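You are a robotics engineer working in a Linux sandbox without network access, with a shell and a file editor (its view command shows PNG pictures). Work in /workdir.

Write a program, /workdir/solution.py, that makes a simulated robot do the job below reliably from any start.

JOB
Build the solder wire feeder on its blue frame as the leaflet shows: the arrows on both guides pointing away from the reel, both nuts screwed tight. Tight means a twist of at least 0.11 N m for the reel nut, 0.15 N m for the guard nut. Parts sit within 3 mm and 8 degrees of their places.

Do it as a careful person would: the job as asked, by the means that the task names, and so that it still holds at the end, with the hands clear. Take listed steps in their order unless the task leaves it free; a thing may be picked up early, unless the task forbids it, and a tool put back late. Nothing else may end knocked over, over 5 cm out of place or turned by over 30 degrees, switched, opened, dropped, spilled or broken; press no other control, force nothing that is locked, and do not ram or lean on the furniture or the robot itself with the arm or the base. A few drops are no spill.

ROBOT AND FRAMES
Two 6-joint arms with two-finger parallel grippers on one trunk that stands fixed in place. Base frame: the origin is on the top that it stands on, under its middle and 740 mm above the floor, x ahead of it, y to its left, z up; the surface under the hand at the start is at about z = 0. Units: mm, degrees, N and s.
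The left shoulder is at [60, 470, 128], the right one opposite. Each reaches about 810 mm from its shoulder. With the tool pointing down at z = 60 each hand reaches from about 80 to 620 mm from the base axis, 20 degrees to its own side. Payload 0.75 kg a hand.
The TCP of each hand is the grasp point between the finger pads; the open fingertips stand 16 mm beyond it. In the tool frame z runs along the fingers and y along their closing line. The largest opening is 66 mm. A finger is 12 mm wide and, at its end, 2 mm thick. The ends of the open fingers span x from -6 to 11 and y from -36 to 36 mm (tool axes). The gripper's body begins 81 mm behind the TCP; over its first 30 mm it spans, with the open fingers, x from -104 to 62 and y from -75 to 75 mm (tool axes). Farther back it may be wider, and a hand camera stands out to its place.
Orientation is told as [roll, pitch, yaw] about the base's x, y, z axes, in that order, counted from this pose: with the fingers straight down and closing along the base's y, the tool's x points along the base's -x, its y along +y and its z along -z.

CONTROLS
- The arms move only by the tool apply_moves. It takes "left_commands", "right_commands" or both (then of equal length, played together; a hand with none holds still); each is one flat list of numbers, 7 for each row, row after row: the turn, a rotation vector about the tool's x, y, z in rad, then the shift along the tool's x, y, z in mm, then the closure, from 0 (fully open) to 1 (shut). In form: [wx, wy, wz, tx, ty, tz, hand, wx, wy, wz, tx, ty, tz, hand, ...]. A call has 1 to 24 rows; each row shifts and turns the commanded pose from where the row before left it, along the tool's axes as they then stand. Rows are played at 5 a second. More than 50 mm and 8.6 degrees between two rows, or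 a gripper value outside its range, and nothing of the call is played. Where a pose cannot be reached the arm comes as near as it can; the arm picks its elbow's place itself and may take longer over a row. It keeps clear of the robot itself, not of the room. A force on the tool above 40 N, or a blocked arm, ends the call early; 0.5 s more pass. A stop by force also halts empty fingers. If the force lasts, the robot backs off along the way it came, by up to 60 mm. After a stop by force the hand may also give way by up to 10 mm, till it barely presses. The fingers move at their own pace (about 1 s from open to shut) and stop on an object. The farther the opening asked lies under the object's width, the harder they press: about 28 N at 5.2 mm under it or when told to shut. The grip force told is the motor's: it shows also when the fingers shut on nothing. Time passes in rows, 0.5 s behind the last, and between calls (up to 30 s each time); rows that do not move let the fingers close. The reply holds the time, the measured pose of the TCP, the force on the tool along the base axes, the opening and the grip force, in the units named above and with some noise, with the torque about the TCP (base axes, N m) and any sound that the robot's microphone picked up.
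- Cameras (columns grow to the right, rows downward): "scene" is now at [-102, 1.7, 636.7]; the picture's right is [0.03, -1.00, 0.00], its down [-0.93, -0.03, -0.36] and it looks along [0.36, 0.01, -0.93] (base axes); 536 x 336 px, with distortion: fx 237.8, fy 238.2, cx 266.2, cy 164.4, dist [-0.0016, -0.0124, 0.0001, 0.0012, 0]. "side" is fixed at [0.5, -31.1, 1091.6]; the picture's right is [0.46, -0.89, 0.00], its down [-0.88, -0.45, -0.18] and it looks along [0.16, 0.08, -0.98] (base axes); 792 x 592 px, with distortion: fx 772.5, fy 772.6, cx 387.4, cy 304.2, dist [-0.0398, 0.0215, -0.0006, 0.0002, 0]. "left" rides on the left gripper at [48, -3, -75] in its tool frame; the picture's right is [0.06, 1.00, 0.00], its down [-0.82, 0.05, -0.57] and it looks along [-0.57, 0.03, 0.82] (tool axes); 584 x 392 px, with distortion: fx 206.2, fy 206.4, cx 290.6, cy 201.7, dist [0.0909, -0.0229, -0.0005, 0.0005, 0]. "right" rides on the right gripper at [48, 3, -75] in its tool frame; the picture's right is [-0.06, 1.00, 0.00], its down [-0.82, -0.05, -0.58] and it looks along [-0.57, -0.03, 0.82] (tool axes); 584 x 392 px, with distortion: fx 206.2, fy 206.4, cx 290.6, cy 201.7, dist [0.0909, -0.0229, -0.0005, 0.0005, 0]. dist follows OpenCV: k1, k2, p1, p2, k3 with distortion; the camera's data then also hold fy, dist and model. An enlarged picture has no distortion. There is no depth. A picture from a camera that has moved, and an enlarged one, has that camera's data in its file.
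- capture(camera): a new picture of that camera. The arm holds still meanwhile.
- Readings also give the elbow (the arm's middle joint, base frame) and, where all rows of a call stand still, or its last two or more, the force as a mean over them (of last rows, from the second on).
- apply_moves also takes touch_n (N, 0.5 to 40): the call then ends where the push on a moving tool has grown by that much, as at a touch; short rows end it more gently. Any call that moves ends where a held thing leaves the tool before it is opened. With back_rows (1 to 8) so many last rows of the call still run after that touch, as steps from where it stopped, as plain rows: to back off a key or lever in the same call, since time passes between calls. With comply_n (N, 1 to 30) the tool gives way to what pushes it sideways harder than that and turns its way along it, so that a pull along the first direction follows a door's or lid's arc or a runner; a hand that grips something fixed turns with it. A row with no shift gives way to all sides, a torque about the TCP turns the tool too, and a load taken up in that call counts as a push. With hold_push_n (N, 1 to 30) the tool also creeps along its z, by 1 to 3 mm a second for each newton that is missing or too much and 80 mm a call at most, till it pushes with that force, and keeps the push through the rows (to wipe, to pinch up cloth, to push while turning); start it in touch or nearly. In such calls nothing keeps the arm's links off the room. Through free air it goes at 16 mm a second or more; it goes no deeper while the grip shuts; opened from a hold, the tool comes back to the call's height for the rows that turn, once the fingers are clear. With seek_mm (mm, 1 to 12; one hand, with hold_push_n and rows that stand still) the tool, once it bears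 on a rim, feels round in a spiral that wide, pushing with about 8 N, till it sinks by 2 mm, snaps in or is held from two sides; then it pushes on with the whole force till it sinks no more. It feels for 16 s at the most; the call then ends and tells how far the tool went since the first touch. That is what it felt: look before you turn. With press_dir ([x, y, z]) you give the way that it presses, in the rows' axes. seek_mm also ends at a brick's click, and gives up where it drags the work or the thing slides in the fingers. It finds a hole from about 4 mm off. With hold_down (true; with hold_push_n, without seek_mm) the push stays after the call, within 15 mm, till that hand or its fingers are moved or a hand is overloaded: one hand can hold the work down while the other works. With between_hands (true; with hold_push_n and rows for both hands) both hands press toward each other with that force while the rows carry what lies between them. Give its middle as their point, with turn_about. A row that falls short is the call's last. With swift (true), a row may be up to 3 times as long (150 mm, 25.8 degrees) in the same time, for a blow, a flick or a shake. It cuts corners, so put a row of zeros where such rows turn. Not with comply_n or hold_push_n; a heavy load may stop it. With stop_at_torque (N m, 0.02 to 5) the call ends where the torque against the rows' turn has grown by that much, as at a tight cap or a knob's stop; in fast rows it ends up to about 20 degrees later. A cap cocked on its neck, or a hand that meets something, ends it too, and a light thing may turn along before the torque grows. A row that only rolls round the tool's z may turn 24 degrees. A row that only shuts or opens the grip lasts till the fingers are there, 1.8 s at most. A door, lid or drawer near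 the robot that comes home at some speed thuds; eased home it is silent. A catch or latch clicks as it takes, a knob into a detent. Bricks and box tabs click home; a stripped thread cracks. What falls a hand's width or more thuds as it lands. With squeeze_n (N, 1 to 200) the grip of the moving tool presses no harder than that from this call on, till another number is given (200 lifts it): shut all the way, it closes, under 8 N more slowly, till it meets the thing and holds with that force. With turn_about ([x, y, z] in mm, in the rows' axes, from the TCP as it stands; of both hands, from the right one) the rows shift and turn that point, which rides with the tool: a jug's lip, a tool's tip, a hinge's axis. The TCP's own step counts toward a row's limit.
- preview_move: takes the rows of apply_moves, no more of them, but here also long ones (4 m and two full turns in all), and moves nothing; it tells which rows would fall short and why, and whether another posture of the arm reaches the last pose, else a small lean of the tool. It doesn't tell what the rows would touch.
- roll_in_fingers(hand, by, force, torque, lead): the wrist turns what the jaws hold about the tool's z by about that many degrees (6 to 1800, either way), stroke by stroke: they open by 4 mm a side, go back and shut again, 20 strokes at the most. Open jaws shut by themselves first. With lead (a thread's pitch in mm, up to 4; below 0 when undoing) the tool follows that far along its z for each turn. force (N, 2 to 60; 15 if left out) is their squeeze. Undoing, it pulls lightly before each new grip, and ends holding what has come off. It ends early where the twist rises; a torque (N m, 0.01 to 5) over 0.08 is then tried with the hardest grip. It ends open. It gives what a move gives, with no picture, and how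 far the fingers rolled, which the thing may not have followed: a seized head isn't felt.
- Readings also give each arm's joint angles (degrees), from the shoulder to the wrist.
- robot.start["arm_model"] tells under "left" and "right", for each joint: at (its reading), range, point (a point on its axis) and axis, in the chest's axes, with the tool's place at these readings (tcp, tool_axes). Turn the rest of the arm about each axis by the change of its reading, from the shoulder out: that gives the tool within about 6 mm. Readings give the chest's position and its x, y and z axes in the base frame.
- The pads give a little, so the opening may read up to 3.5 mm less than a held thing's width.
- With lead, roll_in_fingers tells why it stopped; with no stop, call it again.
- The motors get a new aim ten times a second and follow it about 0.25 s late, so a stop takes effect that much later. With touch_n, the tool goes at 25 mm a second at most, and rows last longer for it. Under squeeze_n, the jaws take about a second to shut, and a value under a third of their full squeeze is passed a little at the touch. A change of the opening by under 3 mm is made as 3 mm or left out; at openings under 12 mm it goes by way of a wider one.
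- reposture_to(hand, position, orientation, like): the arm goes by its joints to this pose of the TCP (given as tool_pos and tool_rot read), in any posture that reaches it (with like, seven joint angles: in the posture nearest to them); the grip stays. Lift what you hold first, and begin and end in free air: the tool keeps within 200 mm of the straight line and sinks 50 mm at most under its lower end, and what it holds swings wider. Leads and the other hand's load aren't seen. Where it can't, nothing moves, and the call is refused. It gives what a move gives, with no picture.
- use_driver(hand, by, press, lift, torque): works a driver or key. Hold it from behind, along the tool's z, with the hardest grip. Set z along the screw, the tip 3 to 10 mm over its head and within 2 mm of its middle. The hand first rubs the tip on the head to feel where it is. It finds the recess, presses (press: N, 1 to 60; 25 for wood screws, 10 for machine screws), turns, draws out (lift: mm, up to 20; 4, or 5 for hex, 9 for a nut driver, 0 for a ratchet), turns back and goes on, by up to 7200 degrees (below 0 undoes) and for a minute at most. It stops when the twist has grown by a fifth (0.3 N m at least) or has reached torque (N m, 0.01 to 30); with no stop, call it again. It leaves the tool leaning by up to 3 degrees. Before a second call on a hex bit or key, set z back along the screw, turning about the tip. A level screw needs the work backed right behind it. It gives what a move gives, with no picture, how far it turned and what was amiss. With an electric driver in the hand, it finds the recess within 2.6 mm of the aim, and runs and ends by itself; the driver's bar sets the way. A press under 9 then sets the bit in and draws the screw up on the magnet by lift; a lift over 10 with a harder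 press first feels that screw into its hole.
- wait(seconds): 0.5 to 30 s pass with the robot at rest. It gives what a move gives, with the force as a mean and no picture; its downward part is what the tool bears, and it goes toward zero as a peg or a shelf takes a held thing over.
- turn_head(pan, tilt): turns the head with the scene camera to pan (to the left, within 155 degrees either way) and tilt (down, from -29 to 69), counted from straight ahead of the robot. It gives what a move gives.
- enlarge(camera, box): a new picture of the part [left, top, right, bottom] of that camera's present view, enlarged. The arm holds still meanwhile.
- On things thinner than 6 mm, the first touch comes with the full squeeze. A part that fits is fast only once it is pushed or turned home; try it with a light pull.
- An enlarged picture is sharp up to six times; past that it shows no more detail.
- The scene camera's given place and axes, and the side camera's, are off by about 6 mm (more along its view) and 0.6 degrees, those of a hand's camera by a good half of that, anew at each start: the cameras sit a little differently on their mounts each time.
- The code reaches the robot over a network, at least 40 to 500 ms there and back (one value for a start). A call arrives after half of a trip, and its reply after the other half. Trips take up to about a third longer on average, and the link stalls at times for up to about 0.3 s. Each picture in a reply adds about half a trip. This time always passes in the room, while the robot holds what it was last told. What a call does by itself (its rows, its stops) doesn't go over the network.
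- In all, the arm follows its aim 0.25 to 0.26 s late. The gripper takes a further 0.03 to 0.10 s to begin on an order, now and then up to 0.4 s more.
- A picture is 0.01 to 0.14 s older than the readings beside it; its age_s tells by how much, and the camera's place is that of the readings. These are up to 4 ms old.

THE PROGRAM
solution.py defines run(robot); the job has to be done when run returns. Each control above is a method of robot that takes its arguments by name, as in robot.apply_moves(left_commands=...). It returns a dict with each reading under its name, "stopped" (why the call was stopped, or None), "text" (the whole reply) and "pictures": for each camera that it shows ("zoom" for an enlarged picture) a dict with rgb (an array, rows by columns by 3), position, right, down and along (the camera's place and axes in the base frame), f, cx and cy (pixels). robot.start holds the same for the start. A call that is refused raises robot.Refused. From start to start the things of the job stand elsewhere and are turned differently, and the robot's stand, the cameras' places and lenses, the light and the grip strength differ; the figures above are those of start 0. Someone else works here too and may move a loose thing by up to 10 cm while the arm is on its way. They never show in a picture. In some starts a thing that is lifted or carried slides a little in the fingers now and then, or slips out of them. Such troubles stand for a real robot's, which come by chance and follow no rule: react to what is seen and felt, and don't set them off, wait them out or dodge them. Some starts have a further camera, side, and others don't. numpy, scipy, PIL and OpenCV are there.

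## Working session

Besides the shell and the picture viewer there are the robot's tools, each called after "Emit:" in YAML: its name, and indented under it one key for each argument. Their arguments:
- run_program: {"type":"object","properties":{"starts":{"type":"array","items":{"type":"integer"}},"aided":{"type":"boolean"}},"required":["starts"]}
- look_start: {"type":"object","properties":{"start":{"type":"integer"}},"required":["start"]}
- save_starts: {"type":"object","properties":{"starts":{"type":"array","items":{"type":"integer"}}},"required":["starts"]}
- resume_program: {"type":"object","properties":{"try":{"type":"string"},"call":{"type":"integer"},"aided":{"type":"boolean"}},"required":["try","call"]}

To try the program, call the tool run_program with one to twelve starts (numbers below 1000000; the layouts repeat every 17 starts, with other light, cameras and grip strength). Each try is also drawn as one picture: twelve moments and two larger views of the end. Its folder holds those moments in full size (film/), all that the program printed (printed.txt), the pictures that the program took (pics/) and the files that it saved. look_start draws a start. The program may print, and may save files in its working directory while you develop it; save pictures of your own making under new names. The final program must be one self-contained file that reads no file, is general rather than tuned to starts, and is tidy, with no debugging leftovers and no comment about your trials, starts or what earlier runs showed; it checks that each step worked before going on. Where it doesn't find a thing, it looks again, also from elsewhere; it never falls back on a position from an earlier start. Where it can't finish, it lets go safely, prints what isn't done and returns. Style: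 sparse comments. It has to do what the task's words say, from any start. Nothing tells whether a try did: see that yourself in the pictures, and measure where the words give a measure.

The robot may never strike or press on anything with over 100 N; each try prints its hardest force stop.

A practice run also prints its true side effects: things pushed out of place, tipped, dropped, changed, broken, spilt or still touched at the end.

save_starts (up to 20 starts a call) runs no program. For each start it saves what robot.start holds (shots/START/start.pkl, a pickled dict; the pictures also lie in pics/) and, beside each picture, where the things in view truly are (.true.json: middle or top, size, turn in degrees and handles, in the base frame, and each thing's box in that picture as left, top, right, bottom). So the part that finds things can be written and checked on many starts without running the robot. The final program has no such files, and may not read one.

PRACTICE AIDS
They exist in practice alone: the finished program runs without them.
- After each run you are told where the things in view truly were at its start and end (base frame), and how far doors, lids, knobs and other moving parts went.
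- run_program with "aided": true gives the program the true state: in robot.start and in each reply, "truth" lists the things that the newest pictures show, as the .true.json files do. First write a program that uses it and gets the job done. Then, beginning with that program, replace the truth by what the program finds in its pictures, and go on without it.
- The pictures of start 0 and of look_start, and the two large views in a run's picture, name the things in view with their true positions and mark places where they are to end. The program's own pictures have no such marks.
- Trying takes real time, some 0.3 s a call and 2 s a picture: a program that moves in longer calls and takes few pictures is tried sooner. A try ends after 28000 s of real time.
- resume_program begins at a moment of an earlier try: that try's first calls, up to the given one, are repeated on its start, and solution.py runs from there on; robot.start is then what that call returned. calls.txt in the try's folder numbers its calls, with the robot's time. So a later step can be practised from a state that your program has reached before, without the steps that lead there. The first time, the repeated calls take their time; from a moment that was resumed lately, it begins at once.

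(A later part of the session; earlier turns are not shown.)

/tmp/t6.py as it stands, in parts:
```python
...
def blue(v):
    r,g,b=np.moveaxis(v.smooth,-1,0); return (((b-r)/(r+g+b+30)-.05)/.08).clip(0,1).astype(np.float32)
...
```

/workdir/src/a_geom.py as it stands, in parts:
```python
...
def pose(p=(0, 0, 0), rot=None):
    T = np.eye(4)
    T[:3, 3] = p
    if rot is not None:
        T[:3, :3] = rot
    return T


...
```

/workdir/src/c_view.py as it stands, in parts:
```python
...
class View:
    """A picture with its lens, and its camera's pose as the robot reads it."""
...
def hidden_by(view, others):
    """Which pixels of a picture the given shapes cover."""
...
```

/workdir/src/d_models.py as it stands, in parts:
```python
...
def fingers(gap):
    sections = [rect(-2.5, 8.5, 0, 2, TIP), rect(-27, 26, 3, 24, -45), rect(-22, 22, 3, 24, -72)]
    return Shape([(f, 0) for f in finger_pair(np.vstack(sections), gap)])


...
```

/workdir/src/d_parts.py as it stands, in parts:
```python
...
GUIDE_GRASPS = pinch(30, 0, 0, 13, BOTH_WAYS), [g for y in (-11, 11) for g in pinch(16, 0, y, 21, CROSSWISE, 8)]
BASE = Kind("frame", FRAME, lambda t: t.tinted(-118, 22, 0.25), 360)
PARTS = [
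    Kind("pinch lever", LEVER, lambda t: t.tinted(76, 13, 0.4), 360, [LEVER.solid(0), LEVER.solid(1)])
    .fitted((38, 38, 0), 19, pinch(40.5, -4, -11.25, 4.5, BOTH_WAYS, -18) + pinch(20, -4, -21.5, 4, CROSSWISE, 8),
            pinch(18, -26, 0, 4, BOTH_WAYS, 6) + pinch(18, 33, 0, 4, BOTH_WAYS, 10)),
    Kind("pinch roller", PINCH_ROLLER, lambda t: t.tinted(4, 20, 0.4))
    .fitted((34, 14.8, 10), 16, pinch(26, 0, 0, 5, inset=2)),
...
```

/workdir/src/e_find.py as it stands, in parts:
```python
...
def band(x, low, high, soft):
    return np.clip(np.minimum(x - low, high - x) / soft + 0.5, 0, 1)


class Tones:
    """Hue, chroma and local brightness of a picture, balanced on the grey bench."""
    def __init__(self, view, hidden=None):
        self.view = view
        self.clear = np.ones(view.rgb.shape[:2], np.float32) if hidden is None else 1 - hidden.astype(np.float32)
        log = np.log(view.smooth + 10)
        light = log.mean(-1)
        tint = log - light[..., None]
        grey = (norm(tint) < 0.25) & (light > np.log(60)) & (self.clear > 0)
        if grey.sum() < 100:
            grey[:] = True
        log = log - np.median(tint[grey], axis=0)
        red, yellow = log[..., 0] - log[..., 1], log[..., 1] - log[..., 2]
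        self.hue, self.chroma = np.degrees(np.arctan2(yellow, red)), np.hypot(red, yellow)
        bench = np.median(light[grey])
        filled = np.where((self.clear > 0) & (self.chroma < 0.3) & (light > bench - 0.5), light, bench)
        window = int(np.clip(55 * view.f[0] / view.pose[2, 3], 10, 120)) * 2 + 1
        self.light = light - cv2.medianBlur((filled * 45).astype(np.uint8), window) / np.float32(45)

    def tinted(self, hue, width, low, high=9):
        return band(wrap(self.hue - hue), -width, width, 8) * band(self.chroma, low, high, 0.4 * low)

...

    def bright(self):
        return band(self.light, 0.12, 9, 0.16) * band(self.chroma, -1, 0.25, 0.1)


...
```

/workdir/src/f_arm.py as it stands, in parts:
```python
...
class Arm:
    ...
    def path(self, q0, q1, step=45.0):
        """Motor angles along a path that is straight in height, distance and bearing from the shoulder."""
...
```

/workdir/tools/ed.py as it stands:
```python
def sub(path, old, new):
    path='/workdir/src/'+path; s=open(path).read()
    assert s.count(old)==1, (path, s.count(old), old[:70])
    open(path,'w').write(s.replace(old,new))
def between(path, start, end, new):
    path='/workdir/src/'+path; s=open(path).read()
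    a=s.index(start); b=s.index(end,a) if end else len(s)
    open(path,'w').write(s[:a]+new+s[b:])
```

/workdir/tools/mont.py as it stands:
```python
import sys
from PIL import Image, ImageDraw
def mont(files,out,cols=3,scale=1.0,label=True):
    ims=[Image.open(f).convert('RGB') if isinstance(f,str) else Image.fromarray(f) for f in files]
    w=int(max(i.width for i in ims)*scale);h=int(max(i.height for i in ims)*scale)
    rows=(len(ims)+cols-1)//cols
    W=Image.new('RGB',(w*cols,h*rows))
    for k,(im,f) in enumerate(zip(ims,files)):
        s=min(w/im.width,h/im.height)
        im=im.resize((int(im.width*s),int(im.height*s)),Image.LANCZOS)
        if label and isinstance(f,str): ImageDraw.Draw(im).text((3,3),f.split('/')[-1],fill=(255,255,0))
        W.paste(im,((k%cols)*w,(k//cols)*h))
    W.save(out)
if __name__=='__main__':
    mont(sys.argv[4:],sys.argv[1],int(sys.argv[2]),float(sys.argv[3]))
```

Emit:
run_program:
  starts: [1,2,3,4,5,6,7,8,10,11,13,14]
  aided: true

```text
start 1: the program ran to its end; ended at 353 s after 241 calls; force stops 0; side effects: none; picture: runs/028_start1/film.png
truly, at the start (base frame, mm): feeder frame middle [251.0, 66.0, 46.0], turned -7.0 degrees; cork brake disc middle [178.0, 256.0, 6.0], turned 2.0 degrees; wire reel middle [95.0, 289.0, 18.0], turned -152.0 degrees; pinch lever middle [304.0, 341.0, 13.0], turned -168.0 degrees; drive roller middle [292.0, 209.0, 8.0], turned -40.0 degrees; pinch roller middle [303.0, -337.0, 8.0], turned 40.0 degrees; inlet guide middle [206.0, -168.0, 14.0], turned -127.0 degrees; outlet guide middle [88.0, -63.0, 14.0], turned 166.0 degrees; roller guard middle [385.0, -95.0, 7.0], turned -33.0 degrees; reel nut middle [208.0, 429.0, 10.0], turned -85.0 degrees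; guard nut middle [319.0, -256.0, 10.0], turned 140.0 degrees; leaflet middle [562.0, 85.0, 133.0], turned -88.0 degrees; terminal block middle [619.0, -298.0, 13.0], turned -95.0 degrees; terminal block middle [622.0, -371.0, 13.0], turned -85.0 degrees
truly, at the end (base frame, mm): feeder frame middle [251.0, 66.0, 46.0], turned -7.0 degrees; cork brake disc middle [247.0, 18.0, 38.0], turned 55.0 degrees; wire reel middle [95.0, 289.0, 18.0], turned -152.0 degrees; pinch lever middle [304.0, 341.0, 13.0], turned -168.0 degrees; drive roller middle [292.0, 209.0, 8.0], turned -40.0 degrees; pinch roller middle [444.0, -62.0, 8.0], turned 137.0 degrees; inlet guide middle [206.0, -168.0, 14.0], turned -127.0 degrees; outlet guide middle [382.0, -22.0, 18.0], turned 67.0 degrees; roller guard middle [251.0, 36.0, 65.0], turned 122.0 degrees; reel nut middle [208.0, 430.0, 10.0], turned -85.0 degrees; guard nut middle [300.0, 31.0, 45.0], turned -53.0 degrees; corner bracket middle [568.0, 504.0, 22.0], turned -92.0 degrees

start 2: the program ran to its end; ended at 312 s after 250 calls; force stops 0; side effects: none; picture: runs/028_start2/film.png
truly, at the start (base frame, mm): feeder frame middle [246.0, 39.0, 46.0], turned 3.0 degrees; cork brake disc middle [211.0, 292.0, 6.0], turned -97.0 degrees; wire reel middle [162.0, 162.0, 18.0], turned -127.0 degrees; pinch lever middle [202.0, 444.0, 13.0], turned 118.0 degrees; drive roller middle [219.0, -186.0, 8.0], turned -143.0 degrees; pinch roller middle [125.0, -58.0, 8.0], turned 104.0 degrees; inlet guide middle [69.0, -257.0, 14.0], turned -42.0 degrees; outlet guide middle [296.0, 276.0, 14.0], turned -27.0 degrees; roller guard middle [325.0, -99.0, 7.0], turned -66.0 degrees; reel nut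 middle [358.0, 252.0, 10.0], turned 75.0 degrees; guard nut middle [40.0, -196.0, 10.0], turned 24.0 degrees; corner bracket middle [518.0, 504.0, 22.0], turned -92.0 degrees; corner bracket middle [517.0, 558.0, 22.0], turned -89.0 degrees; spare bracket bin middle [540.0, 560.0, 35.0], turned -88.0 degrees; corner bracket middle [563.0, 510.0, 22.0], turned -85.0 degrees; terminal block middle [569.0, -298.0, 13.0], turned -95.0 degrees
truly, at the end (base frame, mm): feeder frame middle [246.0, 39.0, 46.0], turned 3.0 degrees; cork brake disc middle [211.0, 292.0, 6.0], turned -97.0 degrees; wire reel middle [162.0, 162.0, 18.0], turned -127.0 degrees; pinch lever middle [245.0, -48.0, 33.0], turned 100.0 degrees; drive roller middle [221.0, -184.0, 8.0], turned -143.0 degrees; pinch roller middle [385.0, 238.0, 13.0], turned 15.0 degrees; inlet guide middle [69.0, -257.0, 14.0], turned -42.0 degrees; outlet guide middle [252.0, 49.0, 46.0], turned -125.0 degrees; roller guard middle [347.0, 45.0, 49.0], turned -79.0 degrees; reel nut middle [357.0, 253.0, 10.0], turned 73.0 degrees; guard nut middle [203.0, 47.0, 42.0], turned 7.0 degrees; corner bracket middle [518.0, 504.0, 22.0], turned -92.0 degrees; corner bracket middle [517.0, 558.0, 22.0], turned -89.0 degrees; corner bracket middle [517.0, 610.0, 22.0], turned -93.0 degrees; spare bracket bin middle [540.0, 560.0, 35.0], turned -88.0 degrees

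start 3: the program ran to its end; ended at 199 s after 159 calls; force stops 0; side effects: none; picture: runs/028_start3/film.png
truly, at the start (base frame, mm): feeder frame middle [310.0, -77.0, 46.0], turned -149.0 degrees; cork brake disc middle [201.0, 192.0, 6.0], turned 56.0 degrees; wire reel middle [290.0, 222.0, 18.0], turned 39.0 degrees; pinch lever middle [397.0, 289.0, 13.0], turned -126.0 degrees; drive roller middle [133.0, -342.0, 8.0], turned -80.0 degrees; pinch roller middle [381.0, -221.0, 8.0], turned 172.0 degrees; inlet guide middle [302.0, -343.0, 14.0], turned -89.0 degrees; outlet guide middle [114.0, -239.0, 14.0], turned 56.0 degrees; roller guard middle [422.0, -360.0, 7.0], turned 173.0 degrees; reel nut middle [88.0, 335.0, 10.0], turned 153.0 degrees; guard nut middle [246.0, -226.0, 10.0], turned -122.0 degrees; corner bracket middle [567.0, 458.0, 22.0], turned -89.0 degrees; corner bracket middle [567.0, 510.0, 22.0], turned -93.0 degrees; corner bracket middle [568.0, 405.0, 22.0], turned -92.0 degrees; spare bracket bin middle [590.0, 460.0, 35.0], turned -88.0 degrees; corner bracket middle [610.0, 462.0, 22.0], turned -85.0 degrees
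truly, at the end (base frame, mm): feeder frame middle [310.0, -77.0, 46.0], turned -149.0 degrees; cork brake disc middle [201.0, 192.0, 6.0], turned 56.0 degrees; wire reel middle [161.0, 290.0, 18.0], turned -52.0 degrees; pinch lever middle [397.0, 289.0, 13.0], turned -126.0 degrees; drive roller middle [133.0, -342.0, 8.0], turned -80.0 degrees; pinch roller middle [381.0, -221.0, 8.0], turned 172.0 degrees; inlet guide middle [302.0, -343.0, 14.0], turned -89.0 degrees; outlet guide middle [114.0, -240.0, 14.0], turned 58.0 degrees; roller guard middle [422.0, -360.0, 7.0], turned 173.0 degrees; reel nut middle [88.0, 335.0, 10.0], turned 153.0 degrees; guard nut middle [97.0, -201.0, 12.0], turned -121.0 degrees

start 4: the program ran to its end; ended at 301 s after 240 calls; force stops 0; side effects: none; picture: runs/028_start4/film.png
truly, at the start (base frame, mm): feeder frame middle [223.0, 63.0, 46.0], turned -88.0 degrees; cork brake disc middle [292.0, 291.0, 6.0], turned -116.0 degrees; wire reel middle [201.0, 222.0, 18.0], turned -24.0 degrees; pinch lever middle [373.0, 377.0, 13.0], turned 170.0 degrees; drive roller middle [356.0, -42.0, 8.0], turned -6.0 degrees; pinch roller middle [194.0, -189.0, 8.0], turned 84.0 degrees; inlet guide middle [269.0, 202.0, 14.0], turned -170.0 degrees; outlet guide middle [228.0, -116.0, 14.0], turned -12.0 degrees; roller guard middle [309.0, -196.0, 7.0], turned -80.0 degrees; reel nut middle [410.0, 177.0, 10.0], turned 13.0 degrees; guard nut middle [329.0, 24.0, 10.0], turned 139.0 degrees; leaflet middle [557.0, 106.0, 133.0], turned -93.0 degrees; corner bracket middle [568.0, 505.0, 22.0], turned -92.0 degrees; terminal block middle [619.0, -298.0, 13.0], turned -95.0 degrees; corner bracket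 middle [613.0, 510.0, 22.0], turned -85.0 degrees; corner bracket middle [567.0, 558.0, 22.0], turned -89.0 degrees
truly, at the end (base frame, mm): feeder frame middle [223.0, 63.0, 46.0], turned -88.0 degrees; cork brake disc middle [292.0, 291.0, 6.0], turned -116.0 degrees; wire reel middle [164.0, 200.0, 18.0], turned -82.0 degrees; pinch lever middle [405.0, 141.0, 13.0], turned 162.0 degrees; drive roller middle [133.0, -152.0, 8.0], turned 50.0 degrees; pinch roller middle [135.0, -215.0, 8.0], turned 95.0 degrees; inlet guide middle [269.0, 202.0, 14.0], turned -170.0 degrees; outlet guide middle [228.0, -116.0, 14.0], turned -12.0 degrees; roller guard middle [309.0, -122.0, 7.0], turned -76.0 degrees; reel nut middle [411.0, 183.0, 10.0], turned 10.0 degrees; guard nut middle [421.0, -31.0, 10.0], turned 72.0 degrees

start 5: the program ran to its end; ended at 304 s after 239 calls; force stops 0; side effects: none; picture: runs/028_start5/film.png
truly, at the start (base frame, mm): feeder frame middle [181.0, 89.0, 46.0], turned 57.0 degrees; cork brake disc middle [365.0, 52.0, 6.0], turned -67.0 degrees; wire reel middle [326.0, 262.0, 18.0], turned 31.0 degrees; pinch lever middle [128.0, 334.0, 13.0], turned 172.0 degrees; drive roller middle [285.0, -227.0, 8.0], turned 145.0 degrees; pinch roller middle [313.0, -76.0, 8.0], turned -6.0 degrees; inlet guide middle [325.0, 160.0, 14.0], turned -65.0 degrees; outlet guide middle [422.0, -241.0, 14.0], turned 12.0 degrees; roller guard middle [181.0, -194.0, 7.0], turned 118.0 degrees; reel nut middle [307.0, 409.0, 10.0], turned 88.0 degrees; guard nut middle [397.0, -103.0, 10.0], turned 36.0 degrees; leaflet middle [563.0, 29.0, 133.0], turned -93.0 degrees; terminal block middle [619.0, -298.0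, 13.0], turned -95.0 degrees
truly, at the end (base frame, mm): feeder frame middle [181.0, 89.0, 46.0], turned 57.0 degrees; cork brake disc middle [365.0, 52.0, 6.0], turned -67.0 degrees; wire reel middle [404.0, 176.0, 18.0], turned -144.0 degrees; pinch lever middle [128.0, 334.0, 13.0], turned 172.0 degrees; drive roller middle [409.0, -194.0, 8.0], turned 52.0 degrees; pinch roller middle [117.0, 68.0, 45.0], turned -10.0 degrees; inlet guide middle [325.0, 160.0, 14.0], turned -65.0 degrees; outlet guide middle [183.0, 49.0, 46.0], turned 50.0 degrees; roller guard middle [181.0, -194.0, 7.0], turned 118.0 degrees; reel nut middle [310.0, 409.0, 10.0], turned 88.0 degrees; guard nut middle [470.0, -187.0, 13.0], turned -72.0 degrees

start 6: the program ran to its end; ended at 340 s after 219 calls; force stops 0; side effects: wf outlet is still touched; picture: runs/028_start6/film.png
truly, at the start (base frame, mm): feeder frame middle [240.0, 59.0, 46.0], turned 90.0 degrees; cork brake disc middle [235.0, 348.0, 6.0], turned -158.0 degrees; wire reel middle [209.0, 253.0, 18.0], turned 100.0 degrees; pinch lever middle [378.0, 394.0, 13.0], turned 57.0 degrees; drive roller middle [51.0, -223.0, 8.0], turned -89.0 degrees; pinch roller middle [299.0, -227.0, 8.0], turned 170.0 degrees; inlet guide middle [352.0, 121.0, 14.0], turned 109.0 degrees; outlet guide middle [215.0, -155.0, 14.0], turned 175.0 degrees; roller guard middle [421.0, -269.0, 7.0], turned -119.0 degrees; reel nut middle [141.0, 59.0, 10.0], turned -21.0 degrees; guard nut middle [346.0, -158.0, 10.0], turned 161.0 degrees; leaflet middle [575.0, 78.0, 133.0], turned -88.0 degrees; terminal block middle [619.0, -348.0, 13.0], turned -95.0 degrees
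truly, at the end (base frame, mm): feeder frame middle [240.0, 59.0, 46.0], turned 90.0 degrees; cork brake disc middle [137.0, 130.0, 6.0], turned -84.0 degrees; wire reel middle [209.0, 253.0, 18.0], turned 100.0 degrees; pinch lever middle [378.0, 394.0, 13.0], turned 57.0 degrees; drive roller middle [309.0, -100.0, 8.0], turned 42.0 degrees; pinch roller middle [299.0, -227.0, 8.0], turned 170.0 degrees; inlet guide middle [492.0, 367.0, 15.0], turned -22.0 degrees; outlet guide middle [209.0, -490.0, 276.0], turned -179.0 degrees; roller guard middle [421.0, -269.0, 7.0], turned -119.0 degrees; reel nut middle [454.0, 18.0, 10.0], turned 169.0 degrees; guard nut middle [346.0, -158.0, 10.0], turned 161.0 degrees

start 7: the program ran to its end; ended at 275 s after 198 calls; force stops 0; side effects: none; picture: runs/028_start7/film.png
truly, at the start (base frame, mm): feeder frame middle [280.0, -31.0, 46.0], turned 85.0 degrees; cork brake disc middle [78.0, 299.0, 6.0], turned 142.0 degrees; wire reel middle [91.0, 51.0, 18.0], turned 3.0 degrees; pinch lever middle [377.0, 320.0, 13.0], turned 59.0 degrees; drive roller middle [120.0, -172.0, 8.0], turned 111.0 degrees; pinch roller middle [139.0, -71.0, 8.0], turned -16.0 degrees; inlet guide middle [265.0, 129.0, 14.0], turned 104.0 degrees; outlet guide middle [292.0, -238.0, 14.0], turned -33.0 degrees; roller guard middle [362.0, -356.0, 7.0], turned -172.0 degrees; reel nut middle [178.0, 185.0, 10.0], turned 32.0 degrees; guard nut middle [197.0, -250.0, 10.0], turned 84.0 degrees; corner bracket middle [517.0, 458.0, 22.0], turned -89.0 degrees; corner bracket middle [517.0, 510.0, 22.0], turned -93.0 degrees; corner bracket middle [518.0, 404.0, 22.0], turned -92.0 degrees; spare bracket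 bin middle [540.0, 460.0, 35.0], turned -88.0 degrees; corner bracket middle [560.0, 462.0, 22.0], turned -85.0 degrees
truly, at the end (base frame, mm): feeder frame middle [280.0, -31.0, 46.0], turned 85.0 degrees; cork brake disc middle [78.0, 299.0, 6.0], turned 142.0 degrees; wire reel middle [91.0, 51.0, 18.0], turned 3.0 degrees; pinch lever middle [377.0, 320.0, 13.0], turned 59.0 degrees; drive roller middle [121.0, 342.0, 13.0], turned 103.0 degrees; pinch roller middle [110.0, -86.0, 13.0], turned 13.0 degrees; inlet guide middle [265.0, 129.0, 14.0], turned 104.0 degrees; outlet guide middle [158.0, -179.0, 14.0], turned -10.0 degrees; roller guard middle [362.0, -356.0, 7.0], turned -172.0 degrees; reel nut middle [241.0, 196.0, 10.0], turned 30.0 degrees; guard nut middle [173.0, -418.0, 13.0], turned 51.0 degrees; corner bracket middle [517.0, 458.0, 22.0], turned -89.0 degrees; corner bracket middle [517.0, 510.0, 22.0], turned -93.0 degrees; corner bracket middle [518.0, 404.0, 22.0], turned -92.0 degrees; spare bracket bin middle [540.0, 460.0, 35.0], turned -88.0 degrees; corner bracket middle [560.0, 462.0, 22.0], turned -85.0 degrees

start 8: the program ran to its end; ended at 306 s after 230 calls; force stops 0; side effects: none; picture: runs/028_start8/film.png
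truly, at the start (base frame, mm): feeder frame middle [223.0, 86.0, 46.0], turned 71.0 degrees; cork brake disc middle [18.0, 296.0, 6.0], turned -83.0 degrees; wire reel middle [369.0, 234.0, 18.0], turned -103.0 degrees; pinch lever middle [214.0, 529.0, 13.0], turned 154.0 degrees; drive roller middle [299.0, -161.0, 8.0], turned 89.0 degrees; pinch roller middle [387.0, -47.0, 8.0], turned 26.0 degrees; inlet guide middle [324.0, -262.0, 14.0], turned -140.0 degrees; outlet guide middle [103.0, -122.0, 14.0], turned 120.0 degrees; roller guard middle [434.0, -196.0, 7.0], turned -20.0 degrees; reel nut middle [254.0, 300.0, 10.0], turned -56.0 degrees; guard nut middle [44.0, -243.0, 10.0], turned 46.0 degrees; leaflet middle [569.0, 137.0, 133.0], turned -94.0 degrees
truly, at the end (base frame, mm): feeder frame middle [223.0, 86.0, 46.0], turned 71.0 degrees; cork brake disc middle [247.0, 141.0, 48.0], turned 155.0 degrees; wire reel middle [369.0, 234.0, 18.0], turned -103.0 degrees; pinch lever middle [225.0, 144.0, 45.0], turned -169.0 degrees; drive roller middle [56.0, -125.0, 8.0], turned 41.0 degrees; pinch roller middle [349.0, -14.0, 8.0], turned -109.0 degrees; inlet guide middle [398.0, -309.0, 14.0], turned -133.0 degrees; outlet guide middle [54.0, -197.0, 14.0], turned 79.0 degrees; roller guard middle [434.0, -196.0, 7.0], turned -20.0 degrees; reel nut middle [218.0, 94.0, 46.0], turned 71.0 degrees; guard nut middle [44.0, -243.0, 10.0], turned 46.0 degrees

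start 10: the program ran to its end; ended at 328 s after 222 calls; force stops 0; side effects: none; picture: runs/028_start10/film.png
truly, at the start (base frame, mm): feeder frame middle [193.0, 83.0, 46.0], turned 166.0 degrees; cork brake disc middle [378.0, 88.0, 6.0], turned 17.0 degrees; wire reel middle [389.0, 278.0, 18.0], turned 125.0 degrees; pinch lever middle [206.0, 428.0, 13.0], turned 102.0 degrees; drive roller middle [374.0, 192.0, 8.0], turned 4.0 degrees; pinch roller middle [328.0, -86.0, 8.0], turned 175.0 degrees; inlet guide middle [262.0, -93.0, 14.0], turned -75.0 degrees; outlet guide middle [197.0, -43.0, 14.0], turned -127.0 degrees; roller guard middle [323.0, -228.0, 7.0], turned -137.0 degrees; reel nut middle [224.0, 243.0, 10.0], turned -100.0 degrees; guard nut middle [404.0, 1.0, 10.0], turned -153.0 degrees; leaflet middle [565.0, 135.0, 133.0], turned -86.0 degrees; terminal block middle [619.0, -298.0, 13.0], turned -95.0 degrees
truly, at the end (base frame, mm): feeder frame middle [193.0, 83.0, 46.0], turned 166.0 degrees; cork brake disc middle [378.0, 88.0, 6.0], turned 17.0 degrees; wire reel middle [327.0, 272.0, 18.0], turned 123.0 degrees; pinch lever middle [126.0, 89.0, 57.0], turned -172.0 degrees; drive roller middle [414.0, 269.0, 8.0], turned 110.0 degrees; pinch roller middle [141.0, 58.0, 45.0], turned -33.0 degrees; inlet guide middle [183.0, 62.0, 46.0], turned -115.0 degrees; outlet guide middle [195.0, -42.0, 14.0], turned -127.0 degrees; roller guard middle [323.0, -228.0, 7.0], turned -137.0 degrees; reel nut middle [224.0, 243.0, 10.0], turned -100.0 degrees; guard nut middle [404.0, 1.0, 10.0], turned -153.0 degrees

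start 11: the program ran to its end; ended at 384 s after 263 calls; force stops 0; side effects: none; picture: runs/028_start11/film.png
truly, at the start (base frame, mm): feeder frame middle [199.0, 65.0, 46.0], turned -99.0 degrees; cork brake disc middle [367.0, 302.0, 6.0], turned 164.0 degrees; wire reel middle [133.0, 247.0, 18.0], turned 125.0 degrees; pinch lever middle [265.0, 389.0, 13.0], turned 47.0 degrees; drive roller middle [258.0, -158.0, 8.0], turned 148.0 degrees; pinch roller middle [250.0, -287.0, 8.0], turned 77.0 degrees; inlet guide middle [31.0, -235.0, 14.0], turned 45.0 degrees; outlet guide middle [205.0, -199.0, 14.0], turned 97.0 degrees; roller guard middle [391.0, -287.0, 7.0], turned 119.0 degrees; reel nut middle [340.0, 214.0, 10.0], turned -158.0 degrees; guard nut middle [41.0, -162.0, 10.0], turned -81.0 degrees; corner bracket middle [567.0, 458.0, 22.0], turned -89.0 degrees; corner bracket middle [567.0, 510.0, 22.0], turned -93.0 degrees; corner bracket middle [568.0, 404.0, 22.0], turned -92.0 degrees; spare bracket bin middle [590.0, 460.0, 35.0], turned -88.0 degrees; corner bracket middle [610.0, 462.0, 22.0], turned -85.0 degrees
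truly, at the end (base frame, mm): feeder frame middle [199.0, 65.0, 46.0], turned -99.0 degrees; cork brake disc middle [367.0, 302.0, 6.0], turned 164.0 degrees; wire reel middle [283.0, 219.0, 27.0], turned -94.0 degrees; pinch lever middle [265.0, 389.0, 13.0], turned 47.0 degrees; drive roller middle [258.0, -158.0, 8.0], turned 148.0 degrees; pinch roller middle [224.0, 11.0, 40.0], turned -39.0 degrees; inlet guide middle [188.0, -3.0, 50.0], turned -147.0 degrees; outlet guide middle [164.0, 152.0, 47.0], turned -37.0 degrees; roller guard middle [168.0, -72.0, 7.0], turned 80.0 degrees; reel nut middle [340.0, 214.0, 10.0], turned -158.0 degrees; guard nut middle [200.0, 23.0, 47.0], turned 151.0 degrees

start 13: the program ran to its end; ended at 359 s after 223 calls; force stops 0; side effects: none; picture: runs/028_start13/film.png
truly, at the start (base frame, mm): feeder frame middle [200.0, 79.0, 46.0], turned -1.0 degrees; cork brake disc middle [194.0, 342.0, 6.0], turned 149.0 degrees; wire reel middle [288.0, 339.0, 18.0], turned -62.0 degrees; pinch lever middle [358.0, 499.0, 13.0], turned 138.0 degrees; drive roller middle [203.0, -195.0, 8.0], turned -44.0 degrees; pinch roller middle [189.0, -126.0, 8.0], turned 109.0 degrees; inlet guide middle [56.0, -299.0, 14.0], turned -133.0 degrees; outlet guide middle [55.0, -98.0, 14.0], turned 48.0 degrees; roller guard middle [287.0, -83.0, 7.0], turned -118.0 degrees; reel nut middle [241.0, 184.0, 10.0], turned -88.0 degrees; guard nut middle [197.0, -273.0, 10.0], turned 6.0 degrees; leaflet middle [508.0, 198.0, 133.0], turned -92.0 degrees; terminal block middle [569.0, -298.0, 13.0], turned -95.0 degrees; terminal block middle [572.0, -371.0, 13.0], turned -85.0 degrees
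truly, at the end (base frame, mm): feeder frame middle [200.0, 79.0, 46.0], turned -1.0 degrees; cork brake disc middle [361.0, 155.0, 6.0], turned -140.0 degrees; wire reel middle [288.0, 339.0, 18.0], turned -62.0 degrees; pinch lever middle [370.0, 597.0, 13.0], turned 134.0 degrees; drive roller middle [252.0, 52.0, 45.0], turned 40.0 degrees; pinch roller middle [375.0, -238.0, 8.0], turned 125.0 degrees; inlet guide middle [261.0, -359.0, 12.0], turned 93.0 degrees; outlet guide middle [54.0, -94.0, 14.0], turned 48.0 degrees; roller guard middle [287.0, -83.0, 7.0], turned -118.0 degrees; reel nut middle [241.0, 184.0, 10.0], turned -88.0 degrees; guard nut middle [197.0, -273.0, 10.0], turned 6.0 degrees; corner bracket middle [518.0, 504.0, 22.0], turned -92.0 degrees; corner bracket middle [517.0, 558.0, 22.0], turned -89.0 degrees; corner bracket middle [517.0, 610.0, 22.0], turned -93.0 degrees; spare bracket bin middle [540.0, 560.0, 35.0], turned -88.0 degrees

start 14: the program ran to its end; ended at 291 s after 237 calls; force stops 0; side effects: none; picture: runs/028_start14/film.png
truly, at the start (base frame, mm): feeder frame middle [181.0, -33.0, 46.0], turned -171.0 degrees; cork brake disc middle [312.0, 277.0, 6.0], turned 151.0 degrees; wire reel middle [376.0, 65.0, 18.0], turned 56.0 degrees; pinch lever middle [59.0, 274.0, 13.0], turned -82.0 degrees; drive roller middle [246.0, -166.0, 8.0], turned -87.0 degrees; pinch roller middle [266.0, -282.0, 8.0], turned -89.0 degrees; inlet guide middle [296.0, 171.0, 14.0], turned -145.0 degrees; outlet guide middle [216.0, -242.0, 14.0], turned 113.0 degrees; roller guard middle [79.0, -310.0, 7.0], turned -137.0 degrees; reel nut middle [378.0, 200.0, 10.0], turned 169.0 degrees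; guard nut middle [278.0, -382.0, 10.0], turned 109.0 degrees; corner bracket middle [567.0, 458.0, 22.0], turned -89.0 degrees; corner bracket middle [567.0, 510.0, 22.0], turned -93.0 degrees; corner bracket middle [568.0, 404.0, 22.0], turned -92.0 degrees; spare bracket bin middle [590.0, 460.0, 35.0], turned -88.0 degrees; corner bracket middle [610.0, 462.0, 22.0], turned -85.0 degrees
truly, at the end (base frame, mm): feeder frame middle [181.0, -33.0, 46.0], turned -171.0 degrees; cork brake disc middle [385.0, 308.0, 6.0], turned 101.0 degrees; wire reel middle [376.0, 65.0, 18.0], turned 56.0 degrees; pinch lever middle [120.0, 145.0, 13.0], turned -72.0 degrees; drive roller middle [246.0, -166.0, 8.0], turned -87.0 degrees; pinch roller middle [266.0, -282.0, 8.0], turned -89.0 degrees; inlet guide middle [180.0, 13.0, 46.0], turned 161.0 degrees; outlet guide middle [118.0, -24.0, 51.0], turned 80.0 degrees; roller guard middle [79.0, -310.0, 7.0], turned -137.0 degrees; reel nut middle [249.0, 161.0, 14.0], turned 42.0 degrees; guard nut middle [181.0, -39.0, 45.0], turned -172.0 degrees
```

```bash
cd /workdir; for s in 1 2 3 4 5 6 7 8 10 11 13 14; do echo "-- $s"; grep -E "dropped|TROUBLE|LOST" runs/028_start$s/log.txt | sed -E "s/\{'name': //; s/'size'.*'yaw'/'yaw'/; s/'box'.*//" | cut -c1-190; done
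```

```text
-- 1
[ 81  121] dropped True 0 [251.  52. 129.] ['cork brake disc', 'centre': [255.0, 32.0, 38.0], 'yaw': 44.0, 'tilt': 0, 'foot_top_z': [32.0, 43.0]}]
[112  173] dropped False 68 [259. -66. 113.] ['outlet guide', 'centre': [381.0, -23.0, 18.0], 'yaw': 65.0, 'tilt': 90, 'foot_top_z': [-8.0, 43.0]}]
[145  221] dropped True 0 [284.  40. 121.] ['guard nut', 'centre': [300.0, 31.0, 45.0], 'yaw': -53.0, 'tilt': 90, 'foot_top_z': [29.0, 60.0]}]
[176  262] dropped True 0 [285.  41. 125.] ['roller guard', 'centre': [251.0, 36.0, 65.0], 'yaw': 122.0, 'tilt': 49, 'foot_top_z': [32.0, 98.0]}]
[207  311] dropped False 57 [ 303. -118.  135.] ['pinch roller', 'centre': [444.0, -62.0, 8.0], 'yaw': 137.0, 'tilt': 180, 'foot_top_z': [0.0, 16.0]}]
[231  339] TROUBLE no drop place
-- 2
[ 80  103] dropped True 0 [312.  31. 122.] ['roller guard', 'centre': [347.0, 45.0, 49.0], 'yaw': -79.0, 'tilt': 21, 'foot_top_z': [22.0, 76.0]}]
[112  141] dropped True 0 [231.  66. 128.] ['guard nut', 'centre': [203.0, 47.0, 42.0], 'yaw': 7.0, 'tilt': 180, 'foot_top_z': [32.0, 51.0]}]
[144  176] dropped True 0 [259.  53. 120.] ['outlet guide', 'centre': [252.0, 49.0, 46.0], 'yaw': -125.0, 'tilt': 0, 'foot_top_z': [32.0, 60.0]}]
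[169  206] TROUBLE no drop place
[206  254] dropped False 58 [328. 299. 137.] ['pinch roller', 'centre': [385.0, 238.0, 13.0], 'yaw': 15.0, 'tilt': 90, 'foot_top_z': [-5.0, 31.0]}]
[239  294] dropped True 0 [239.  -4. 117.] ['pinch lever', 'centre': [245.0, -48.0, 33.0], 'yaw': 100.0, 'tilt': 24, 'foot_top_z': [0.0, 66.0]}]
-- 3
[ 65   88] TROUBLE the drive roller lies otherwise than was thought
[ 80  103] TROUBLE the right arm can't reach
[ 87  118] TROUBLE2 the right arm does not get to its place
[ 96  128] TROUBLE the right arm does not get to its place
[116  152] TROUBLE no hand gets at the reel nut
[125  161] TROUBLE the right arm does not get to its place
[148  183] dropped False 0 [130.  97. 111.] ['wire reel', 'centre': [161.0, 290.0, 18.0], 'yaw': -52.0, 'tilt': 180, 'foot_top_z': [0.0, 36.0]}]
-- 4
[ 75   95] TROUBLE the right arm can't reach
[111  140] dropped False 64 [207. 203. 119.] ['wire reel', 'centre': [164.0, 200.0, 18.0], 'yaw': -82.0, 'tilt': 0, 'foot_top_z': [0.0, 36.0]}]
[147  182] dropped False 0 [ 131. -141.  131.] ['drive roller', 'centre': [133.0, -152.0, 8.0], 'yaw': 50.0, 'tilt': 0, 'foot_top_z': [0.0, 16.0]}]
[182  225] dropped False 80 [353. 145. 123.] ['pinch lever', 'centre': [405.0, 141.0, 13.0], 'yaw': 162.0, 'tilt': 0, 'foot_top_z': [0.0, 26.0]}]
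[202  250] TROUBLE the roller guard is not where it was
[229  285] dropped False 62 [386.  28. 129.] ['guard nut', 'centre': [421.0, -31.0, 10.0], 'yaw': 72.0, 'tilt': 180, 'foot_top_z': [0.0, 19.0]}]
-- 5
[ 79  105] dropped False 71 [ 368. -297.   84.] ['guard nut', 'centre': [470.0, -187.0, 13.0], 'yaw': -72.0, 'tilt': 90, 'foot_top_z': [-1.0, 27.0]}]
[109  138] dropped True 0 [184.  53. 118.] ['outlet guide', 'centre': [183.0, 51.0, 46.0], 'yaw': 43.0, 'tilt': 0, 'foot_top_z': [32.0, 60.0]}]
[141  179] dropped False 55 [ 346. -222.   69.] ['drive roller', 'centre': [409.0, -194.0, 8.0], 'yaw': 52.0, 'tilt': 180, 'foot_top_z': [0.0, 16.0]}]
[172  222] dropped True 0 [165.  82. 125.] ['pinch roller', 'centre': [117.0, 68.0, 45.0], 'yaw': -10.0, 'tilt': 90, 'foot_top_z': [27.0, 63.0]}]
[197  251] TROUBLE no drop place
[228  286] dropped False 46 [351. 234. 107.] ['wire reel', 'centre': [404.0, 176.0, 18.0], 'yaw': -144.0, 'tilt': 180, 'foot_top_z': [0.0, 36.0]}]
-- 6
[ 81  130] dropped False 54 [128. 112.  81.] ['cork brake disc', 'centre': [137.0, 130.0, 6.0], 'yaw': -84.0, 'tilt': 0, 'foot_top_z': [0.0, 11.0]}]
[103  161] TROUBLE no drop place
[134  200] dropped False 46 [318. 294. 124.] ['inlet guide', 'centre': [492.0, 367.0, 15.0], 'yaw': -22.0, 'tilt': 90, 'foot_top_z': [0.0, 30.0]}]
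[160  239] LOST [317. -97. 147.] 0.0
[160  239] TROUBLE the drive roller slipped out of the fingers
[177  269] TROUBLE the right arm can't reach
[184  288] TROUBLE2 the right arm does not get to its place
[208  322] dropped False 52 [383.  52. 123.] ['reel nut', 'centre': [454.0, 18.0, 10.0], 'yaw': 169.0, 'tilt': 180, 'foot_top_z': [0.0, 20.0]}]
-- 7
[ 81  121] dropped False 0 [ 179. -166.  130.] ['drive roller', 'centre': [121.0, 342.0, 13.0], 'yaw': 103.0, 'tilt': 90, 'foot_top_z': [-5.0, 31.0]}]
[112  159] dropped False 52 [ 382. -281.   73.] ['guard nut', 'centre': [173.0, -418.0, 13.0], 'yaw': 51.0, 'tilt': 90, 'foot_top_z': [-3.0, 29.0]}]
[129  185] TROUBLE the reel nut is not where it was
[156  218] dropped False 45 [ 134. -113.  115.] ['pinch roller', 'centre': [110.0, -86.0, 13.0], 'yaw': 13.0, 'tilt': 90, 'foot_top_z': [-1.0, 28.0]}]
[187  255] dropped False 0 [ 168. -174.  120.] ['outlet guide', 'centre': [158.0, -179.0, 14.0], 'yaw': -10.0, 'tilt': 0, 'foot_top_z': [0.0, 28.0]}]
-- 8
[ 81  109] dropped False 70 [180. -60. 118.] ['drive roller', 'centre': [56.0, -125.0, 8.0], 'yaw': 41.0, 'tilt': 180, 'foot_top_z': [0.0, 16.0]}]
[114  151] dropped True 0 [230. 116. 128.] ['reel nut', 'centre': [222.0, 116.0, 44.0], 'yaw': 65.0, 'tilt': 11, 'foot_top_z': [30.0, 58.0]}]
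[148  191] dropped True 0 [254. 129. 124.] ['pinch lever', 'centre': [225.0, 144.0, 45.0], 'yaw': -169.0, 'tilt': 0, 'foot_top_z': [32.0, 58.0]}]
[179  237] dropped True 0 [255. 139. 129.] ['cork brake disc', 'centre': [247.0, 141.0, 48.0], 'yaw': 155.0, 'tilt': 2, 'foot_top_z': [42.0, 54.0]}]
[213  282] dropped False 0 [ 267. -101.  130.] ['pinch roller', 'centre': [349.0, -14.0, 8.0], 'yaw': -109.0, 'tilt': 180, 'foot_top_z': [0.0, 16.0]}]
[228  302] TROUBLE the inlet guide is not where it was
-- 10
[ 78  118] dropped True 0 [184.  64. 120.] ['inlet guide', 'centre': [182.0, 60.0, 46.0], 'yaw': -117.0, 'tilt': 0, 'foot_top_z': [32.0, 60.0]}]
[ 96  148] TROUBLE the wire reel is not where it was
[122  179] dropped True 0 [176.  58. 126.] ['pinch roller', 'centre': [141.0, 58.0, 45.0], 'yaw': -33.0, 'tilt': 90, 'foot_top_z': [27.0, 63.0]}]
[149  216] TROUBLE no drop place
[181  262] dropped False 56 [361. 164.  94.] ['drive roller', 'centre': [414.0, 269.0, 8.0], 'yaw': 110.0, 'tilt': 0, 'foot_top_z': [0.0, 16.0]}]
[211  307] dropped True 0 [133.  89. 129.] ['pinch lever', 'centre': [126.0, 89.0, 57.0], 'yaw': -172.0, 'tilt': 4, 'foot_top_z': [41.0, 73.0]}]
-- 11
[ 80  118] dropped True 0 [200.  -1. 118.] ['inlet guide', 'centre': [187.0, 8.0, 52.0], 'yaw': -160.0, 'tilt': 65, 'foot_top_z': [32.0, 71.0]}]
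[114  165] dropped False 81 [284. 233. 140.] ['wire reel', 'centre': [283.0, 219.0, 27.0], 'yaw': -94.0, 'tilt': 90, 'foot_top_z': [-11.0, 65.0]}]
[153  228] dropped True 0 [183.   6. 128.] ['roller guard', 'centre': [168.0, -72.0, 7.0], 'yaw': 80.0, 'tilt': 0, 'foot_top_z': [0.0, 14.0]}]
[185  274] dropped True 0 [185.  38. 120.] ['outlet guide', 'centre': [164.0, 152.0, 47.0], 'yaw': -37.0, 'tilt': 90, 'foot_top_z': [32.0, 62.0]}]
[217  314] dropped True 0 [213.   4. 126.] ['pinch roller', 'centre': [224.0, 11.0, 40.0], 'yaw': -39.0, 'tilt': 180, 'foot_top_z': [32.0, 48.0]}]
[251  358] dropped True 0 [229.  65. 117.] ['guard nut', 'centre': [200.0, 23.0, 47.0], 'yaw': 151.0, 'tilt': 148, 'foot_top_z': [31.0, 63.0]}]
-- 13
[ 65  109] TROUBLE the pinch lever is not where it was
[ 92  156] dropped False 54 [ 343. -203.   82.] ['inlet guide', 'centre': [261.0, -359.0, 12.0], 'yaw': 93.0, 'tilt': 90, 'foot_top_z': [-8.0, 32.0]}]
[125  206] dropped False 63 [347. 252. 106.] ['cork brake disc', 'centre': [361.0, 155.0, 6.0], 'yaw': -140.0, 'tilt': 180, 'foot_top_z': [0.0, 11.0]}]
[151  252] TROUBLE the right arm can't reach
[182  296] dropped True 0 [253.  49. 130.] ['drive roller', 'centre': [252.0, 52.0, 45.0], 'yaw': 40.0, 'tilt': 155, 'foot_top_z': [31.0, 59.0]}]
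[211  340] TROUBLE no drop place
-- 14
[ 80  100] dropped False 53 [327. 320. 131.] ['cork brake disc', 'centre': [385.0, 308.0, 6.0], 'yaw': 101.0, 'tilt': 180, 'foot_top_z': [0.0, 11.0]}]
[103  130] LOST [150. 104. 149.] 0.0
[103  130] TROUBLE the pinch lever slipped out of the fingers
[128  156] dropped True 0 [159. -62. 126.] ['guard nut', 'centre': [181.0, -39.0, 45.0], 'yaw': -168.0, 'tilt': 90, 'foot_top_z': [27.0, 63.0]}]
[160  195] dropped True 0 [152. -15. 121.] ['inlet guide', 'centre': [180.0, 13.0, 46.0], 'yaw': 161.0, 'tilt': 77, 'foot_top_z': [29.0, 63.0]}]
[194  235] dropped False 57 [245. 160.  69.] ['reel nut', 'centre': [249.0, 161.0, 14.0], 'yaw': 42.0, 'tilt': 40, 'foot_top_z': [-8.0, 37.0]}]
[226  271] dropped True 0 [112. -33. 121.] ['outlet guide', 'centre': [118.0, -24.0, 51.0], 'yaw': 80.0, 'tilt': 69, 'foot_top_z': [32.0, 70.0]}]
```

```bash
cd /workdir; cat > /tmp/cs.py <<'EOF'
exec(open('/workdir/tools/dev.py').read())
KIND={k.name:k for k in PARTS}
def cases(pat='028_*'):
    for d in sorted(glob.glob(f'/workdir/runs/{pat}')):
        if not os.path.exists(d+'/cases.pkl'): continue
        for i,c in enumerate(pickle.load(open(d+'/cases.pkl','rb'))):
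            vs=[]
            for dd in c['views']:
                v=View.__new__(View); v.__dict__.update(dd); v.rgb=v.rgb.astype(np.float32); v.smooth=cv2.GaussianBlur(v.rgb,(0,0),0.7)
                v.fingers=(fingers(v.fingers[0]),v.tool,1.5); vs.append(v)
            c['views']=vs; c['id']=d.split('start')[1]+'.'+str(i); c['k']=KIND[c['kind']]
            yield c
EOF
cat > /tmp/c1.py <<'EOF'
exec(open('/tmp/cs.py').read())
ims=[]
for c in cases():
    if c['id'] in ('11.0','14.2','13.0','2.4','11.5','1.2'):
        print(c['id'],c['kind']); ims+=[v.rgb.astype(np.uint8) for v in c['views'][1:]]
mont(ims,'/tmp/m.png',3,0.7)
print(sum(1 for c in cases()))
EOF
python3 /tmp/c1.py
```

```text
1.2 guard nut
11.0 inlet guide
11.5 guard nut
13.0 inlet guide
14.2 inlet guide
2.4 pinch lever
50
```

View /tmp/m.png

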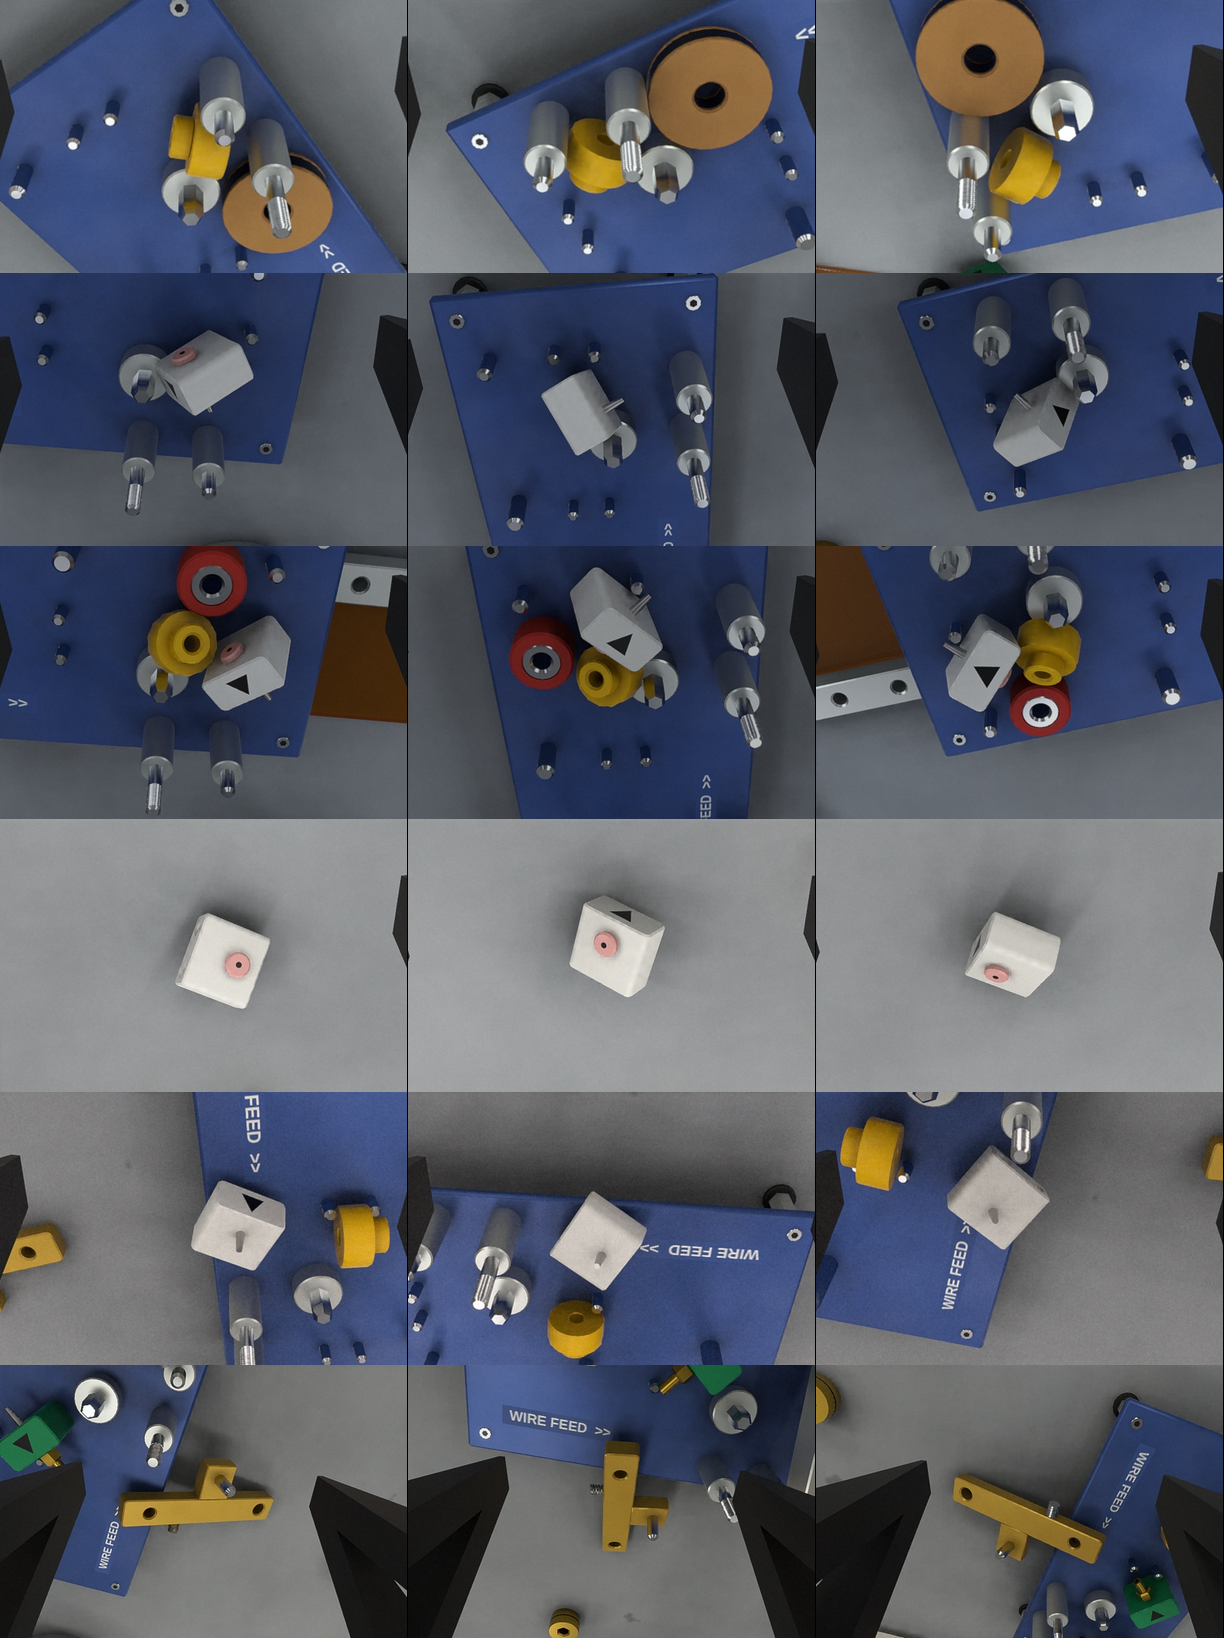

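```bash
cd /workdir; cat > /tmp/e4.py <<'EOF'
import sys; sys.path.insert(0,'/workdir/tools')
from ed import *
sub('e_find.py','''        window = int(np.clip(55 * view.f[0] / view.pose[2, 3], 10, 120)) * 2 + 1
        self.light = light - cv2.medianBlur((filled * 45).astype(np.uint8), window) / np.float32(45)
''','''        self.span = int(np.clip(55 * view.f[0] / view.pose[2, 3], 10, 120))
        self.light = light - cv2.medianBlur((filled * 45).astype(np.uint8), 2 * self.span + 1) / np.float32(45)
''')
sub('e_find.py','''    def bright(self):
        return band(self.light, 0.12, 9, 0.16) * band(self.chroma, -1, 0.25, 0.1)
''','''    def blue(self):
        return self.tinted(-118, 22, 0.25)

    def bright(self):
        """Paler than the bench, or than the frame's plate where that lies all round."""
        plate = cv2.morphologyEx(self.blue().astype(np.float32), cv2.MORPH_CLOSE, np.ones((self.span, self.span), np.uint8))
        return band(self.light + 0.6 * plate, 0.12, 9, 0.16) * band(self.chroma, -1, 0.25, 0.1)
''')
sub('d_parts.py','''lambda t: t.tinted(-118, 22, 0.25), 360)''','''lambda t: t.blue(), 360)''')
EOF
python3 /tmp/e4.py
cat > /tmp/c2.py <<'EOF'
exec(open('/tmp/cs.py').read())
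ims=[]
for c in cases():
    if c['id'] in sys.argv[1:]:
        for v in c['views'][1:]:
            key=c['k'].key(Tones(v,hidden_by(v,[v.fingers])))
            ims.append(np.hstack([v.rgb,np.dstack([key*255]*3)]).astype(np.uint8))
mont(ims,'/tmp/m.png',3,0.42)
EOF
python3 /tmp/c2.py 11.0 14.2 13.0 10.0 6.1 8.1 14.3 11.1 1.3 13.2
```

```text
(no output)
```

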